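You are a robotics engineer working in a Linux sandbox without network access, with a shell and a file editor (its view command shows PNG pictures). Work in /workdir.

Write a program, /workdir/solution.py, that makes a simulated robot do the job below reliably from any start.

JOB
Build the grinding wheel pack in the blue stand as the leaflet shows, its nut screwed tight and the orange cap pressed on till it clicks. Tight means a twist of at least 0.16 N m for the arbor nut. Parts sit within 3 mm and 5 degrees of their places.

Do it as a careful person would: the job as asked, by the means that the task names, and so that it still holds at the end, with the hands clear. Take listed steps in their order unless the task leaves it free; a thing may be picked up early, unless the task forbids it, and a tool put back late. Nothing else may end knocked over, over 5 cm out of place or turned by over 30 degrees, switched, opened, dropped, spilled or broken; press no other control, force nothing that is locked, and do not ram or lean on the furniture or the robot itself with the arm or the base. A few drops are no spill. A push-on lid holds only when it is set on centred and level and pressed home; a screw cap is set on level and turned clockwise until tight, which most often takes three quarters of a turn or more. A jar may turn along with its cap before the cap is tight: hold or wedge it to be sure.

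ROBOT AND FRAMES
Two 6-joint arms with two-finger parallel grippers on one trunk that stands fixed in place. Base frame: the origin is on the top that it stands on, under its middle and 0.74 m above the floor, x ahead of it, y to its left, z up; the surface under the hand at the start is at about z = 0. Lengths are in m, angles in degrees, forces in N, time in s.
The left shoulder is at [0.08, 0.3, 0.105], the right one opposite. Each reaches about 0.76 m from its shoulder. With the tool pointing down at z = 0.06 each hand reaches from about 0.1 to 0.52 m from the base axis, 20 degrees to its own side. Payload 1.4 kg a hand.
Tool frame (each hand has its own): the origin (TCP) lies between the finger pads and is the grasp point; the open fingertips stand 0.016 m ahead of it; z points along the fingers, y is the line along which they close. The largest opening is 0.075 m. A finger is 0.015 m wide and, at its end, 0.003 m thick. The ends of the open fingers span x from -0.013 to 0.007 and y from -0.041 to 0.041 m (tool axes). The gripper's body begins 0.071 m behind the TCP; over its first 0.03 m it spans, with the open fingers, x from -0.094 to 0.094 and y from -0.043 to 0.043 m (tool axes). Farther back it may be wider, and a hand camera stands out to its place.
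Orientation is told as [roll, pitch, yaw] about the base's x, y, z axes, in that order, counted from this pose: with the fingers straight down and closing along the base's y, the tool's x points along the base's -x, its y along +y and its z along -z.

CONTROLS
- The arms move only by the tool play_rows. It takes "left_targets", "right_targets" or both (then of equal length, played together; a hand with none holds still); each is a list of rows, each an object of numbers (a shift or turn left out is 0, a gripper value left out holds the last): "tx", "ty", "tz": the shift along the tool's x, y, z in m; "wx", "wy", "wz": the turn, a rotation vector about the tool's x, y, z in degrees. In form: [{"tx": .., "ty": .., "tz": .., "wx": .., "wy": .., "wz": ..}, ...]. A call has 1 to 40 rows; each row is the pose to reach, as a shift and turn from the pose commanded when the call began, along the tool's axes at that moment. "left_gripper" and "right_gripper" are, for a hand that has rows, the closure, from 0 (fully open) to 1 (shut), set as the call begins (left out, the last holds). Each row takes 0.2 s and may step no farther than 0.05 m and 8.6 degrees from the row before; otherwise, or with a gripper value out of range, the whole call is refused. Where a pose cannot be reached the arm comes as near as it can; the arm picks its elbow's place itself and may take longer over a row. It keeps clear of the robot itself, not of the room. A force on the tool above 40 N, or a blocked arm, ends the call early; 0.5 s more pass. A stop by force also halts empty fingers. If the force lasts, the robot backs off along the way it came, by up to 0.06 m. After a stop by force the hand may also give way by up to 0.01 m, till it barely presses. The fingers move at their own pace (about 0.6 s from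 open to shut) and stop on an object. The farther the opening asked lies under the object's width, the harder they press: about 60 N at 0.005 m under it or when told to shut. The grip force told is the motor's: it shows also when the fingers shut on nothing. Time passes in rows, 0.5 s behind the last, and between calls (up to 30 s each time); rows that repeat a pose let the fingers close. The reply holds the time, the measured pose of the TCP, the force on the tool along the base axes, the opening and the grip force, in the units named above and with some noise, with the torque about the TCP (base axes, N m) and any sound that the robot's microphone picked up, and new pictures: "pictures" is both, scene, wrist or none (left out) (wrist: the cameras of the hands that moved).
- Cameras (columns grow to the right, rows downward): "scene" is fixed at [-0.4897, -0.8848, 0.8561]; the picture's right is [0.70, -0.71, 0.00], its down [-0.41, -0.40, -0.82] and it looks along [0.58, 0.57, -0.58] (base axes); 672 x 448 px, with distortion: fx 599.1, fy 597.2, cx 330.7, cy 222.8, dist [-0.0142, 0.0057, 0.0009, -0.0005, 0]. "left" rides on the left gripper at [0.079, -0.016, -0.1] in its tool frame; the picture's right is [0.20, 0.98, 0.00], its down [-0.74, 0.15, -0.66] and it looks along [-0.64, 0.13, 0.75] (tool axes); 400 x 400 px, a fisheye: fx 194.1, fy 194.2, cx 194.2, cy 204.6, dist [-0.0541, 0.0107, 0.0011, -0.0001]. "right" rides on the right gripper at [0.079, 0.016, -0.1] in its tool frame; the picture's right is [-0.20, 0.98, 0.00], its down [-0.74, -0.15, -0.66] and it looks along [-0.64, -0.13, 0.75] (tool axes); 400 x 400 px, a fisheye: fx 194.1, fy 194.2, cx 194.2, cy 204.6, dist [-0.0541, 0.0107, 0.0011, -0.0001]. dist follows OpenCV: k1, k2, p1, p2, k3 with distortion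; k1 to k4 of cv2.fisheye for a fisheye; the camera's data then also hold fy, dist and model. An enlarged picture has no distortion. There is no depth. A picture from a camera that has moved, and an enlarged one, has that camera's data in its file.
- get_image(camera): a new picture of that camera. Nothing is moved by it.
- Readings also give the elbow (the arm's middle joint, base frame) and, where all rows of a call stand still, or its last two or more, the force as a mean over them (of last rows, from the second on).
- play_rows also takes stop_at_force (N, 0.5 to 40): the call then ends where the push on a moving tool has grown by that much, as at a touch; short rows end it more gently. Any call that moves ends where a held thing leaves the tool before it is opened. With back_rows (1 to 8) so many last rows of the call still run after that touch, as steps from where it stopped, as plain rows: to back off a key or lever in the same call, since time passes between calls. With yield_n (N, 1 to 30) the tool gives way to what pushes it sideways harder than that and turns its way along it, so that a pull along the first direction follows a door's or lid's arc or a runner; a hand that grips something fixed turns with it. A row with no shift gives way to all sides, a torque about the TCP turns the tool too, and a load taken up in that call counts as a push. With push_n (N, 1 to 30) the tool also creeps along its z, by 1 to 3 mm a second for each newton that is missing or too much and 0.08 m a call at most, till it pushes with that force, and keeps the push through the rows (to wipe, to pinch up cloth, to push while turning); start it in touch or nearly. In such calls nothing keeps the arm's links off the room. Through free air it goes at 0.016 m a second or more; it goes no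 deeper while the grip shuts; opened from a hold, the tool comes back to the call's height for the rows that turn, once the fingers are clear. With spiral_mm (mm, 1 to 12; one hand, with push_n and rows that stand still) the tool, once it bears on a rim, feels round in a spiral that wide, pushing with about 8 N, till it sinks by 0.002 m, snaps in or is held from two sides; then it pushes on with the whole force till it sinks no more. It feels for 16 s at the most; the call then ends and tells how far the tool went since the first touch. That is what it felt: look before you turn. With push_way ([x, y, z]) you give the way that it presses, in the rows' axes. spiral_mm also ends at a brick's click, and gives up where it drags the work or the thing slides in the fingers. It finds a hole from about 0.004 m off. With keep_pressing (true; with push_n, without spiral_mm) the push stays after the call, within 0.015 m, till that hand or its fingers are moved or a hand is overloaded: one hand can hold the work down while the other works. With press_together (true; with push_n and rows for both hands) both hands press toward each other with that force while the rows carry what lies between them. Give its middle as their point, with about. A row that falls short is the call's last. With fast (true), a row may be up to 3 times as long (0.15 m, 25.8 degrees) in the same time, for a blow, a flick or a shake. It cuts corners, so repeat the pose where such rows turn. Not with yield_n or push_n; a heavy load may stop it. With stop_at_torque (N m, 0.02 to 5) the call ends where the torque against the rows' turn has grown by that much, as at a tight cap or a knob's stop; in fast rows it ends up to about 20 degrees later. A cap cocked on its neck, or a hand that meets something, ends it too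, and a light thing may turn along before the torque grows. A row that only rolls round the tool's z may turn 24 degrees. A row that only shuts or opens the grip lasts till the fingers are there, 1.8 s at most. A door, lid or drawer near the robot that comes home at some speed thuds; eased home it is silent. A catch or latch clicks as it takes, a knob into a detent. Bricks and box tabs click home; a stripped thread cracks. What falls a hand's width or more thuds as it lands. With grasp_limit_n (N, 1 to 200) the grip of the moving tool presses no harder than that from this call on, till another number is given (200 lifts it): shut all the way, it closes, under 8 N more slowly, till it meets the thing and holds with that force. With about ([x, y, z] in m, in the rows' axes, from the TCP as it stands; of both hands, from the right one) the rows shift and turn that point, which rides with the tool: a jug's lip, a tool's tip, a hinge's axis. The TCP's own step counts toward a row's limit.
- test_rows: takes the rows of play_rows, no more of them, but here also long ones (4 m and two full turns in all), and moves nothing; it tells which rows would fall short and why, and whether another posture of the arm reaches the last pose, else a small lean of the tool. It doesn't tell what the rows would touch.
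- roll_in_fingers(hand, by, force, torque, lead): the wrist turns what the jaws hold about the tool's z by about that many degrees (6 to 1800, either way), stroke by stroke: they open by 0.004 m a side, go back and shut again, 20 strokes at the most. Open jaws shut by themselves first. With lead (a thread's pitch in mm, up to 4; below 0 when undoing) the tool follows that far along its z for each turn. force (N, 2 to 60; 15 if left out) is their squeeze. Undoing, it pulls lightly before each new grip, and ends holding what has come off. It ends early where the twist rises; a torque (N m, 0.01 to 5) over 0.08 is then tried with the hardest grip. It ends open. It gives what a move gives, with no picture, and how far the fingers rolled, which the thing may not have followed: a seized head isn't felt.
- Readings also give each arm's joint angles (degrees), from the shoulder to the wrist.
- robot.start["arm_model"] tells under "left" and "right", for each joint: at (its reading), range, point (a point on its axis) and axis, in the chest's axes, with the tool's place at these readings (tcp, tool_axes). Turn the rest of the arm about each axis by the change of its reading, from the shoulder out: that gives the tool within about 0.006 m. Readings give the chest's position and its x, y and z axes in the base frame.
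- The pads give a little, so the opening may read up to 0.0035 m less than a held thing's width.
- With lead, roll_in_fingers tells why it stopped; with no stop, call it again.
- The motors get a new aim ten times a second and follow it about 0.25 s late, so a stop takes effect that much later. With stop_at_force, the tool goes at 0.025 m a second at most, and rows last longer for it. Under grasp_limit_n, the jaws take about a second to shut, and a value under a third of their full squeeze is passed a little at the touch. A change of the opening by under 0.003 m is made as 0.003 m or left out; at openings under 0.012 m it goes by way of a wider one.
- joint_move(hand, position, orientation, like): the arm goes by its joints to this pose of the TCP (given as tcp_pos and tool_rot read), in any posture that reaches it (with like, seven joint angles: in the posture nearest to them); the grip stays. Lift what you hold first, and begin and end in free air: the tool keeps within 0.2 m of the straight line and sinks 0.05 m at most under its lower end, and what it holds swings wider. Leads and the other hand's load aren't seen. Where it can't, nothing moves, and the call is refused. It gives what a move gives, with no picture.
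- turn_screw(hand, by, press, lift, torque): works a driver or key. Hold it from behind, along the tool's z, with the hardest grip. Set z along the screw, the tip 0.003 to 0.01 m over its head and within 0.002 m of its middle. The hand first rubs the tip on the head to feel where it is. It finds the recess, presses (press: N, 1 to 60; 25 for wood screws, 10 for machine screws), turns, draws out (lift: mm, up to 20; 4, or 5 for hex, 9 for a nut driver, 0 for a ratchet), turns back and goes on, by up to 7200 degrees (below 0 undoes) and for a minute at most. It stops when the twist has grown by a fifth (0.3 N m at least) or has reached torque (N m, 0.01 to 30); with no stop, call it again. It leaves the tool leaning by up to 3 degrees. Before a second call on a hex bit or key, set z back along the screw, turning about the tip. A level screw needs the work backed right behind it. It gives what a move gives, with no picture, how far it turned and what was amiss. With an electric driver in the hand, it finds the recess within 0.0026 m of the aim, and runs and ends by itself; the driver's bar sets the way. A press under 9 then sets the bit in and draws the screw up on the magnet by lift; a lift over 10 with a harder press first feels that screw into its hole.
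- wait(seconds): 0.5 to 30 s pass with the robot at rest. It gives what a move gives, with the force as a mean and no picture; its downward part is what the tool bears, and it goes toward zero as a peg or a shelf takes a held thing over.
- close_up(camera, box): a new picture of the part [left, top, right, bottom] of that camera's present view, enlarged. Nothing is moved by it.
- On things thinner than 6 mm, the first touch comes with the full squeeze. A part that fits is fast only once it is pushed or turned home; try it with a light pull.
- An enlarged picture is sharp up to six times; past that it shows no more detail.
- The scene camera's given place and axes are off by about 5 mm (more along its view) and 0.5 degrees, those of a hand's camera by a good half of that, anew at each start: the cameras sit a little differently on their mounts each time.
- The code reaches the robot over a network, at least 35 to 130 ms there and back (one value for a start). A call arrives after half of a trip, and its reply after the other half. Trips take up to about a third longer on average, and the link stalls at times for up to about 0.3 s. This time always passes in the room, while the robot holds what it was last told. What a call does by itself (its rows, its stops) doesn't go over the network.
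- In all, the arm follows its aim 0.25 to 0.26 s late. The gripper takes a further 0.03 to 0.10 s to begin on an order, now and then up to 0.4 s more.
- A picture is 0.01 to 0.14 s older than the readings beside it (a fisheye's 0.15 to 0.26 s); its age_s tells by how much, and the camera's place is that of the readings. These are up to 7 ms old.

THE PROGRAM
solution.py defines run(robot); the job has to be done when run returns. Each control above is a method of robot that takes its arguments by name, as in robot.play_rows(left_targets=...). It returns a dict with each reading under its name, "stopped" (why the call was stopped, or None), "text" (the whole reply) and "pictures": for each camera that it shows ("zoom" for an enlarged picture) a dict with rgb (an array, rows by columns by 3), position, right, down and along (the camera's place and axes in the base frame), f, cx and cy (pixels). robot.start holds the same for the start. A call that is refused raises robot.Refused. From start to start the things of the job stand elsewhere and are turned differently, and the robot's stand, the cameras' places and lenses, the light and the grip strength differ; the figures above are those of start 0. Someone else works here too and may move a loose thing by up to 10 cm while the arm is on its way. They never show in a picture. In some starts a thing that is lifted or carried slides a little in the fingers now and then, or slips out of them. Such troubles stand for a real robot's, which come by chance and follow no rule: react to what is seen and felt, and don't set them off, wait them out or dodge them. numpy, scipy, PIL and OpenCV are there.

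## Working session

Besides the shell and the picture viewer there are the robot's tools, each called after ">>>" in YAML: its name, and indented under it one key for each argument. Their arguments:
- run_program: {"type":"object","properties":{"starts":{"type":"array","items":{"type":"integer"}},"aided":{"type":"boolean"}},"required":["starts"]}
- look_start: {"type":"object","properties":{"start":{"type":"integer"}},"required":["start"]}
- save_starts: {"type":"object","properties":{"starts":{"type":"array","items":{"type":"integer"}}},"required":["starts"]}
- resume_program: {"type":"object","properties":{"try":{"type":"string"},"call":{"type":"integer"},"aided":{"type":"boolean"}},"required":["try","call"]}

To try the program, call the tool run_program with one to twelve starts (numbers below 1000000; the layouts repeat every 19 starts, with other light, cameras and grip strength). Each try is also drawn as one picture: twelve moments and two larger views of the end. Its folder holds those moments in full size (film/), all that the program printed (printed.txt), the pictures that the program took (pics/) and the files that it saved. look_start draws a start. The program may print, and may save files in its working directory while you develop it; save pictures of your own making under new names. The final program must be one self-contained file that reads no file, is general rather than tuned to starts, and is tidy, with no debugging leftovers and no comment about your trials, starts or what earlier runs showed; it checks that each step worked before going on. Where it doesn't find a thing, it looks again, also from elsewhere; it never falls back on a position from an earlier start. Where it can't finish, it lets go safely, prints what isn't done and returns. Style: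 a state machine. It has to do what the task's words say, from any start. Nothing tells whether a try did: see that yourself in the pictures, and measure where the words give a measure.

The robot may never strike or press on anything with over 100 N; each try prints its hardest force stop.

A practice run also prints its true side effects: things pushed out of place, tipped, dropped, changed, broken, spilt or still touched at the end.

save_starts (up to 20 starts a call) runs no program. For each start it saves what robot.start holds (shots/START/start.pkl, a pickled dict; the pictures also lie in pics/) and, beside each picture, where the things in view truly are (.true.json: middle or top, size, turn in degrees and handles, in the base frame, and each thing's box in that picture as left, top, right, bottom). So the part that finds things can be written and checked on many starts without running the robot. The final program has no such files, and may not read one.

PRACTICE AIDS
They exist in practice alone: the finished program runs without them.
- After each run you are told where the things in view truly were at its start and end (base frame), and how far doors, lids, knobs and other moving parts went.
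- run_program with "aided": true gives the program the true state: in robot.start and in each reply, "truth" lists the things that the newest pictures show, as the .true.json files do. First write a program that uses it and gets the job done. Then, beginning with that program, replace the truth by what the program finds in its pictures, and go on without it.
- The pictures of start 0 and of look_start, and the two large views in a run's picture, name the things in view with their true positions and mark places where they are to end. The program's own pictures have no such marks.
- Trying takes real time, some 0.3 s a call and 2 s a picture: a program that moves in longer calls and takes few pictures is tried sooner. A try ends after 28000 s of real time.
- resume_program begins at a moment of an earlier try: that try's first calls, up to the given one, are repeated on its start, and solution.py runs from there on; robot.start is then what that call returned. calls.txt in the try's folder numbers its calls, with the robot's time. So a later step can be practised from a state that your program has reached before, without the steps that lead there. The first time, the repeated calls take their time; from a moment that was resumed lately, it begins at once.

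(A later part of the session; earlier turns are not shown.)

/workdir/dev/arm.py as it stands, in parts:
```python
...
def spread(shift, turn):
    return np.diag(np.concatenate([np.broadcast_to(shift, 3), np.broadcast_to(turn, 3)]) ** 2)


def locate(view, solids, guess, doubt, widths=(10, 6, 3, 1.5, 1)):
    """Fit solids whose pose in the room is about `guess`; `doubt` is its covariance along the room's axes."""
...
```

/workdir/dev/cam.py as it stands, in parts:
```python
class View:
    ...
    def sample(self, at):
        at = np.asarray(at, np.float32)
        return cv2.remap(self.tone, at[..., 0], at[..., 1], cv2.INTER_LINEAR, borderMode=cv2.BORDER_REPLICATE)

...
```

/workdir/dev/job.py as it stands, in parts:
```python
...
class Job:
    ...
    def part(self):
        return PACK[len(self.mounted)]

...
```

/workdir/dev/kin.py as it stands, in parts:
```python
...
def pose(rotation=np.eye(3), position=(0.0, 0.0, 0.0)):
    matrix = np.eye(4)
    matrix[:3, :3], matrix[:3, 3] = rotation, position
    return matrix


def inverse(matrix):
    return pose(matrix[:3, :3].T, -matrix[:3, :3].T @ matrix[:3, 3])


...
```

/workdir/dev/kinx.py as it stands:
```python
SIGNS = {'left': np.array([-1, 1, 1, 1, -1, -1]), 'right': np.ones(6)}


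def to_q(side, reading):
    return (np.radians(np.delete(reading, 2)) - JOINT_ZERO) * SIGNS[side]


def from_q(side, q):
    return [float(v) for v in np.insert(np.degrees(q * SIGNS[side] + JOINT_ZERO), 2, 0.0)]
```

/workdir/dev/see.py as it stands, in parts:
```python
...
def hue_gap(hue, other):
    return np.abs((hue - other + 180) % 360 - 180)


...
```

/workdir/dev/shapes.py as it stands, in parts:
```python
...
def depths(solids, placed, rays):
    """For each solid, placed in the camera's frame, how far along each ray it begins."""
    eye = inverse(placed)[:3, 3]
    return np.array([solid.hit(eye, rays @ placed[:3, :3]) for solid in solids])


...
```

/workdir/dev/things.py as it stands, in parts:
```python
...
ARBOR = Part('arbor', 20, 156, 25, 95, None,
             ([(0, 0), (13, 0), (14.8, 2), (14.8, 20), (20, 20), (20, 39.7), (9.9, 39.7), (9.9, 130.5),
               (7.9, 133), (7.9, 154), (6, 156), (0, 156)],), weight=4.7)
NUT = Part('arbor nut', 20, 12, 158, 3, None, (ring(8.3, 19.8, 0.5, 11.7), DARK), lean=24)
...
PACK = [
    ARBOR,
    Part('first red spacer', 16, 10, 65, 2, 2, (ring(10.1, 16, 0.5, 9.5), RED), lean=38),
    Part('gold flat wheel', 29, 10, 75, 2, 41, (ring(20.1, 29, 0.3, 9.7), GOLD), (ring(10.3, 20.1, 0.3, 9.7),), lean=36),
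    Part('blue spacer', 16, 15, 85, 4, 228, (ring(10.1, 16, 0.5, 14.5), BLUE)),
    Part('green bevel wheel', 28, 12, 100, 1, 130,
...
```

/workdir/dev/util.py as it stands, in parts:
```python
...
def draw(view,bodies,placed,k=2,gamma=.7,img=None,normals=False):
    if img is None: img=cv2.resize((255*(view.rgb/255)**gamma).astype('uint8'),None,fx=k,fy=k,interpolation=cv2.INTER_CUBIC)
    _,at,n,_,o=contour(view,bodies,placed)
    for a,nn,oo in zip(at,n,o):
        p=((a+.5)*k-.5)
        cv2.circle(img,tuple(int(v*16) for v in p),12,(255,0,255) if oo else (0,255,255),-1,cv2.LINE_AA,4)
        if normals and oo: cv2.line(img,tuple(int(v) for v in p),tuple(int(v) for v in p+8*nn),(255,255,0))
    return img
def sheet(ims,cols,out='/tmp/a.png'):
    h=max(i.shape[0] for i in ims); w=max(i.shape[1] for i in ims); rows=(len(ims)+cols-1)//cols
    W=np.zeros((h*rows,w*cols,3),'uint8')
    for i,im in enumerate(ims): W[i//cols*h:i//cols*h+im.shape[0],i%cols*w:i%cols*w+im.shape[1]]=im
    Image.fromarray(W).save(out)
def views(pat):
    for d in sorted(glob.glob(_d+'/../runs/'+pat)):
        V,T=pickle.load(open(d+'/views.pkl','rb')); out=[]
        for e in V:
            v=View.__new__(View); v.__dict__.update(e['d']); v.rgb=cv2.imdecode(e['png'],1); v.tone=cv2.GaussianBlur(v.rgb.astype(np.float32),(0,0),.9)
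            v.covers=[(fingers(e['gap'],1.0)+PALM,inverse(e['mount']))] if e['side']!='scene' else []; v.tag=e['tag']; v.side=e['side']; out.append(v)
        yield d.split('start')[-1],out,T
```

View /tmp/a.png

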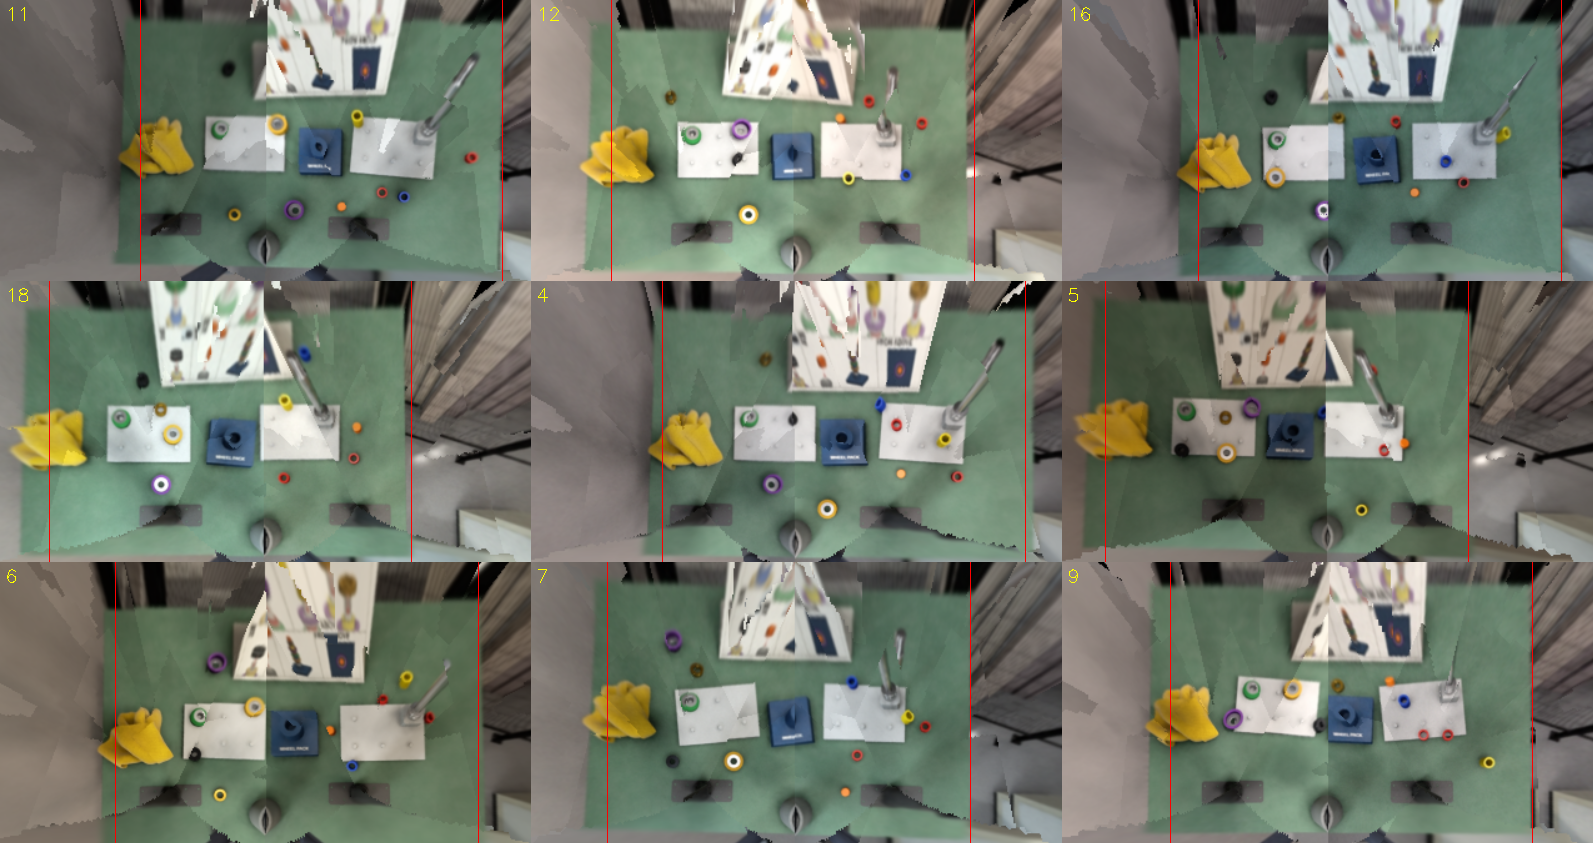

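```bash
cd /workdir && grep -h "TEXT" runs/*/log.txt | sed 's/^\[[^]]*\]//' | sed 's/[0-9.]\+/N/g' | cut -c1-330 | sort | uniq -c | sort -rn | head -20; grep -h "out of reach" runs/*/log.txt | head -3 | cut -c1-400; sed -n 1,60p runs/013_start15/log.txt | cut -c1-200 | tail -32; cat shots/3/pics/000_scene.true.json | head -40
```

```text
      1     TEXT play_rows ['stops so far: N, the hardest at N N', 'stopped in row N (right hand): the force on the tool passed its limit at N N (the readings are from after the stop); the commanded pose is now the measured one']
      1     TEXT play_rows ['heard: snap']
      1     TEXT play_rows ["right hand out of reach, approached as far as the arm can: row N (row N: the arm would meet the robot's body; short by N m and N degrees)"]
      1     TEXT joint_move ['stops so far: N, the hardest at N N']
[75 107s]    TEXT play_rows ["right hand out of reach, approached as far as the arm can: row 2 (row 2: the arm would meet the robot's body; short by 0.007 m and 1.0 degrees)"]
[76 108s] !! SETBACK a pose was out of reach
[35 58s]   fit#13 stand m 0.95 at [300.5  33.1  -3.5] tilt 0.2 moved [-0.5  0.8 -3.5  0.2 -0.1  0.4] 
[37 65s]     move r 23 miss [-0.1 -0.2  0.1  0.   0.1  0.6] lead [-0.5 -1.1  1.1  1.2  1.1  0.1] F [ 2.9 -2.8  3.9] T [0.0, -0.12, 0.03] z 250.1
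[37 65s] left [-1.7 -0.  -1.3 -2.  -1.6  4.1] [-1.4  2.3  2.  -0.  -0.1  0.1]
[37 65s] right [-0.6 -0.3 -0.8  0.7  1.6  3. ] [-1.   0.2  1.2 -0.2  0.1 -0. ]
[37 65s] stand vs truth [ 3.7 -2.2  0.   0.   0.  -0.9]
[37 65s] == pick arbor
[37 65s]   grasp right turn 0 lean 30 lift 0.0 True
[38 69s]     move r 11 miss [ 0.1 -2.3 -0.3 -0.2  0.5 -0.4] lead [ 0.8  0.6  1.5 -1.7  1.1  0.9] F [-0.1 -1.2  2.1] T [0.05, 0.09, 0.08] z 207.1
[39 69s]   fit#14 arbor m 0.67 at [ 363.7 -300.8    8. ] tilt 0.2 moved [ 0.7 -5.8 -1.  -0.  -0.1 -0.6] | vs truth [ 0.5 -5.8 -1. ] tilt 0
[39 69s]   grasp right turn 0 lean 30 lift 0.0 True
[40 70s]     move r 1 miss [ 0.1 -0.3 -0.9 -0.   0.3  0. ] lead [-0.5 -1.4  1.3 -1.6 -0.1  1. ] F [4.4 0.9 2.6] T [-0.03, 0.11, 0.05] z 205.5
[41 74s]     move r 11 miss [-0.6  0.2 -0.8  0.3  0.1 -0.5] lead [ 0.1 -1.   1.1 -1.5  0.1  0.4] F [4.3 0.1 2.8] T [0.01, 0.12, 0.05] z 123.6
[42 74s]   fit#15 arbor m 0.52 at [ 362.9 -301.3    9. ] tilt 0.2 moved [-0.7 -0.5  1.  -0.1  0.3 -0.1] | vs truth [ 0.2 -6.1  0. ] tilt 0
[43 75s]     move r 1 miss [-0.8  0.8  0.1  0.1 -0.1 -0. ] lead [ 0.1  1.   1.  -1.5  0.7 -1.1] F [-0.8 -0.2  3.2] T [0.09, 0.09, -0.05] z 121.5
[44 77s]     grip (0.0,) gap 19.2 54.2
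[45 80s]     move r 6 miss [-0.9 -0.9 -0.8 -0.2 -0.   0.2] lead [-0.4  1.  -1.6  1.4  1.1 -0.6] F [-5.6  0.9 -9.7] T [0.12, -0.11, 0.0] z 165.6
[46 80s]   fit#16 arbor m 0.78 at [ 360.9 -302.6   53. ] tilt 0.9 moved [-1.9  1.1 -0.3  0.3  0.6 -0. ] | vs truth [ 0.  -6.4  0. ] tilt 0
[46 80s] == align arbor
[47 84s]     move r 13 miss [ 0.4 -1.2  1.7 -0.2 -0.4 -0.1] lead [ 0.6  1.2 -1.1  1.   0.8  0.8] F [-3.4 -6.3 -9.7] T [0.12, -0.04, 0.09] z 177.2
[48 85s]     move r 1 miss [-0.2  0.4  0.1 -0.  -0.  -0. ] lead [ 0.4  0.9  1.3 -1.5 -1.4  0.7] F [ 1.8  0.8 -1.5] T [-0.14, -0.06, -0.02] z 169.6
[49 85s]   fit#17 stand m 0.72 at [301.   31.9  -1.1] tilt 0.4 moved [ 0.2  1.1 -1.1  0.3 -0.2  0.3] 
[50 85s]   fit#18 arbor m 0.49 at [301.4  30.4  57.1] tilt 2.2 moved [ 0.8 -0.7 -0.1 -1.3 -1.7  0. ] | vs truth [ 3.  -0.8 -0. ] tilt 1
[50 85s] == insert arbor
[51 87s]     move r 2 miss [-0.4  0.8 -3.8 -0.3  0.1  0.2] lead [-0.7 -1.8  0.9 -1.2 -1.5 -0.8] F [ 4.2  7.2 -0.6] T [-0.16, 0.03, -0.09] z 157.6
[52 88s]     move r 1 miss [-0.   0.1 -2.7 -0.1  0.2  0.1] lead [-0.6 -2.  -1.5  1.3 -1.3  0.3] F [-0.7  0.5 -8.9] T [0.03, -0.17, -0.07] z 158.7
[53 92s]     move r 12 miss [ 1.4 -1.7  1.9  0.1  0.  -0.3] lead [ 0.1 -1.4  1.3 -1.7  0.2  0.7] F [ 3.6  6.  -1. ] T [-0.18, 0.05, 0.01] z 138.4
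[54 94s]     move r 1 miss [ 0.8 -0.1  3.2  0.1 -0.2 -0.1] lead [0.7 1.6 2.8 0.7 0.9 0.6] F [3.9 2.3 8. ] T [-0.33, 0.12, 0.03] z 137.7
[55 95s]     grip (0.05,) gap 50.2 0.0
[55 95s] == check arbor
[56 98s]     move r 7 miss [-0.4 -0.3  0.9  0.2 -0.2  0. ] lead [ 0.6  1.4 -1.6  1.4 -0.2  0.5] F [-4.6 -6.9 -5.9] T [0.07, -0.09, -0.02] z 216.4
[56 98s] == pick first red spacer
[56 98s]   grasp right turn 0 lean 36 lift 0.0 True
{"time_s": 0.0, "things": [{"name": "arbor stand", "centre": [0.266, 0.132, 0.023], "size": [0.14, 0.14, 0.045], "yaw": -90.0, "tilt": 0, "foot_top_z": [0.0, 0.045], "box": [275, 178, 381, 261]}, {"name": "grinding arbor", "centre": [0.363, -0.195, 0.087], "size": [0.04, 0.04, 0.156], "yaw": -90.0, "tilt": 0, "foot_top_z": [0.009, 0.165], "box": [498, 223, 529, 290]}, {"name": "red spacer", "centre": [0.241, -0.14, 0.013], "size": [0.032, 0.032, 0.01], "yaw": 16.0, "tilt": 0, "foot_top_z": [0.008, 0.018], "box": [427, 301, 448, 321]}, {"name": "gold flat wheel", "centre": [0.254, 0.256, 0.013], "size": [0.058, 0.058, 0.01], "yaw": 78.0, "tilt": 0, "foot_top_z": [0.008, 0.018], "box": [264, 175, 294, 199]}, {"name": "blue spacer", "centre": [0.404, 0.06, 0.008], "size": [0.032, 0.032, 0.015], "yaw": -7.0, "tilt": 0, "foot_top_z": [0.0, 0.015], "box": [397, 191, 414, 208]}, {"name": "green bevel wheel", "centre": [0.363, 0.455, 0.014], "size": [0.056, 0.056, 0.012], "yaw": -90.0, "tilt": 0, "foot_top_z": [0.008, 0.02], "box": [242, 109, 268, 127]}, {"name": "red spacer", "centre": [0.415, -0.121, 0.01], "size": [0.032, 0.032, 0.01], "yaw": 169.0, "tilt": 22, "foot_top_z": [-0.001, 0.022], "box": [479, 238, 498, 253]}, {"name": "purple cup wheel", "centre": [0.171, 0.345, 0.009], "size": [0.058, 0.058, 0.017], "yaw": -14.0, "tilt": 0, "foot_top_z": [0.0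, 0.017], "box": [208, 174, 232, 199]}, {"name": "yellow spacer", "centre": [0.454, -0.186, 0.011], "size": [0.032, 0.032, 0.022], "yaw": 42.0, "tilt": 0, "foot_top_z": [0.0, 0.022]}, {"name": "brass washer", "centre": [0.4, 0.379, 0.012], "size": [0.038, 0.038, 0.008], "yaw": -17.0, "tilt": 0, "foot_top_z": [0.008, 0.016], "box": [282, 119, 299, 132]}, {"name": "arbor nut", "centre": [0.457, 0.463, 0.006], "size": [0.04, 0.04, 0.012], "yaw": 55.0, "tilt": 0, "foot_top_z": [0.0, 0.012], "box": [275, 93, 294, 108]}, {"name": "thread cap", "centre": [0.071, -0.126, 0.008], "size": [0.026, 0.026, 0.015], "yaw": 157.0, "tilt": 0, "foot_top_z": [0.0, 0.015], "box": [350, 366, 368, 387]}, {"name": "wheel board", "centre": [0.32, 0.37, 0.007], "size": [0.26, 0.175, 0.013], "yaw": -90.0, "tilt": 0, "foot_top_z": [0.0, 0.013], "box": [211, 103, 339, 201]}, {"name": "spacer board", "centre": [0.32, -0.11, 0.015], "size": [0.26, 0.175, 0.029], "yaw": -90.0, "tilt": 0, "foot_top_z": [0.0, 0.029], "box": [361, 210, 513, 355]}, {"name": "leaflet", "centre": [0.578, 0.103, 0.133], "size": [0.42, 0.193, 0.265], "yaw": -96.0, "tilt": 0, "foot_top_z": [0.0, 0.265], "box": [343, -7, 584, 228]}, {"name": "duster", "centre": [0.286, 0.642, 0.023], "corners": [[0.387, 0.584, 0.002], [0.342, 0.713, 0.015], [0.211, 0.709, 0.017], [0.238, 0.546, 0.024]], "top_z": 0.062, "own_corners": [[0.331, 0.68, 0.001], [0.387, 0.584, 0.002], [0.283, 0.656, 0.058], [0.262, 0.745, 0.001]], "lies_open": 0.23, "box": [131, 67, 228, 124]}]}
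```

```bash
cd /workdir/dev && cat >> see.py <<'EOF'


def colour_share(view, part, placed):
    """How much of what should be the part's coloured surface has its colour."""
    grid = np.stack(np.meshgrid(*(np.linspace(0, side - 1, 50) for side in view.size)), -1)
    rays = view.rays(grid.reshape(-1, 2))
    far = depths(part.solids, inverse(view.frame) @ placed, rays)
    shows = far[0] < np.min([*far[1:], *(depths(*cover, rays).min(0) for cover in view.covers)], 0)
    hue, saturation, value = cv2.cvtColor(view.sample(grid), cv2.COLOR_RGB2HSV).reshape(-1, 3)[shows].T
    if part.hue is not None:
        suits = np.exp(-(hue_gap(hue, part.hue) / 18) ** 2) * (saturation > 0.42)
    else:
        suits = (saturation * value < 16) & (value < 90) if part is NUT else saturation < 0.35
    return float(suits.sum() / (len(suits) + 1))
EOF
cat > t24.py <<'EOF'
from util import *
import time
R=collections.defaultdict(list)
for s,V,T in views('020*'):
    for v in V:
        if v.tag[0]=='zoom':
            p=PACK[v.tag[1]]; t=v.tag[2]
            for o in PACK:
                if 'second' in o.name: continue
                if o is p or (o.hue and p.hue and hue_gap(o.hue,p.hue)<30) or (o is NUT and p.hue==282):
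                    g=pose(position=[*t['centre'][:2],.004])
                    f=locate(v,o.solids,g,spread([.012,.012,.006],.01 if o is ARBOR else .3))
                    R[p.name,o.name].append((f.match,colour_share(v,o,f.placed),f.placed[2,3]*1000))
for k in sorted(R):
    a=np.array(R[k]); m=a[:,0]*a[:,1]; print(k,len(a),'m %.2f-%.2f c %.2f-%.2f prod %.2f-%.2f z %.0f..%.0f'%(a[:,0].min(),a[:,0].max(),a[:,1].min(),a[:,1].max(),m.min(),m.max(),a[:,2].min(),a[:,2].max()))
EOF
time python t24.py
```

```text
('arbor', 'arbor') 11 m 0.51-0.66 c 0.98-1.00 prod 0.50-0.66 z -0..9
('arbor nut', 'arbor nut') 12 m 0.37-0.81 c 0.94-1.00 prod 0.35-0.79 z -5..10
('blue spacer', 'blue spacer') 12 m 0.85-0.94 c 0.90-0.98 prod 0.80-0.91 z -6..8
('brass washer', 'brass washer') 10 m 0.45-0.82 c 0.79-0.92 prod 0.39-0.71 z -14..4
('brass washer', 'gold flat wheel') 10 m 0.09-0.25 c 0.27-0.50 prod 0.02-0.12 z -15..2
('brass washer', 'orange cap') 10 m 0.24-0.41 c 0.19-0.54 prod 0.05-0.17 z -2..13
('brass washer', 'yellow spacer') 10 m 0.25-0.53 c 0.30-0.80 prod 0.11-0.35 z -15..27
('first red spacer', 'first red spacer') 20 m 0.32-0.96 c 0.21-0.99 prod 0.07-0.93 z -3..11
('first red spacer', 'orange cap') 20 m 0.29-0.48 c 0.06-0.22 prod 0.03-0.09 z -8..36
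('gold flat wheel', 'brass washer') 9 m 0.16-0.33 c 0.34-0.84 prod 0.05-0.25 z -6..15
('gold flat wheel', 'gold flat wheel') 9 m 0.77-0.90 c 0.93-0.99 prod 0.74-0.85 z 2..8
('gold flat wheel', 'orange cap') 9 m 0.09-0.26 c 0.12-0.30 prod 0.02-0.08 z -11..13
('gold flat wheel', 'yellow spacer') 9 m 0.21-0.25 c 0.19-0.40 prod 0.04-0.10 z 1..18
('green bevel wheel', 'green bevel wheel') 10 m 0.83-0.92 c 0.82-0.96 prod 0.73-0.84 z 5..7
('orange cap', 'brass washer') 13 m 0.18-0.25 c 0.23-0.44 prod 0.04-0.10 z -7..11
('orange cap', 'first red spacer') 13 m 0.21-0.42 c 0.08-0.17 prod 0.02-0.07 z -34..1
('orange cap', 'gold flat wheel') 13 m 0.05-0.12 c 0.08-0.24 prod 0.01-0.03 z -6..19
('orange cap', 'orange cap') 13 m 0.59-0.95 c 0.86-0.99 prod 0.51-0.94 z -2..4
('orange cap', 'yellow spacer') 13 m 0.13-0.35 c 0.06-0.11 prod 0.01-0.04 z -35..5
('purple cup wheel', 'arbor nut') 11 m 0.17-0.54 c 0.00-0.39 prod 0.00-0.17 z -2..23
('purple cup wheel', 'purple cup wheel') 11 m 0.67-0.83 c 0.77-0.96 prod 0.59-0.78 z -6..8
('yellow spacer', 'brass washer') 9 m 0.21-0.46 c 0.48-0.67 prod 0.10-0.30 z -9..13
('yellow spacer', 'gold flat wheel') 9 m 0.10-0.17 c 0.21-0.37 prod 0.02-0.06 z -12..13
('yellow spacer', 'orange cap') 9 m 0.27-0.35 c 0.10-0.23 prod 0.03-0.07 z 3..24
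('yellow spacer', 'yellow spacer') 9 m 0.79-0.96 c 0.93-0.98 prod 0.74-0.92 z -1..9
real	1m53.641s
user	1m57.405s
sys	0m2.063s
```

```bash
cd /workdir/dev && cat > t25.py <<'EOF'
from util import *
ims=[]
for s,V,T in views('020*'):
    for v in V:
        if v.tag[0]=='zoom' and v.tag[1] in (8,9):
            o=PACK[v.tag[1]]; t=v.tag[2]
            g=pose(position=[*t['centre'][:2],.004])
            f=locate(v,o.solids,g,spread([.012,.012,.006],.3))
            im=draw(v,o.solids,inverse(v.frame)@f.placed,1); h,w=im.shape[:2]; im=cv2.resize(im[h//8:-h//8,w//8:-w//8],(300,300))
            cv2.putText(im,'%s m%.2f z%.0f/%.0f t%.0f/%s'%(s,f.match,f.placed[2,3]*1000,t['foot_top_z'][0]*1000,np.degrees(np.arccos(f.placed[2,2])),t['tilt']),(3,16),0,.55,(255,255,0)); ims.append((v.tag[1],im))
sheet([i for k,i in sorted(ims,key=lambda x:x[0])],6)
EOF
python t25.py
```

```text
(no output)
```

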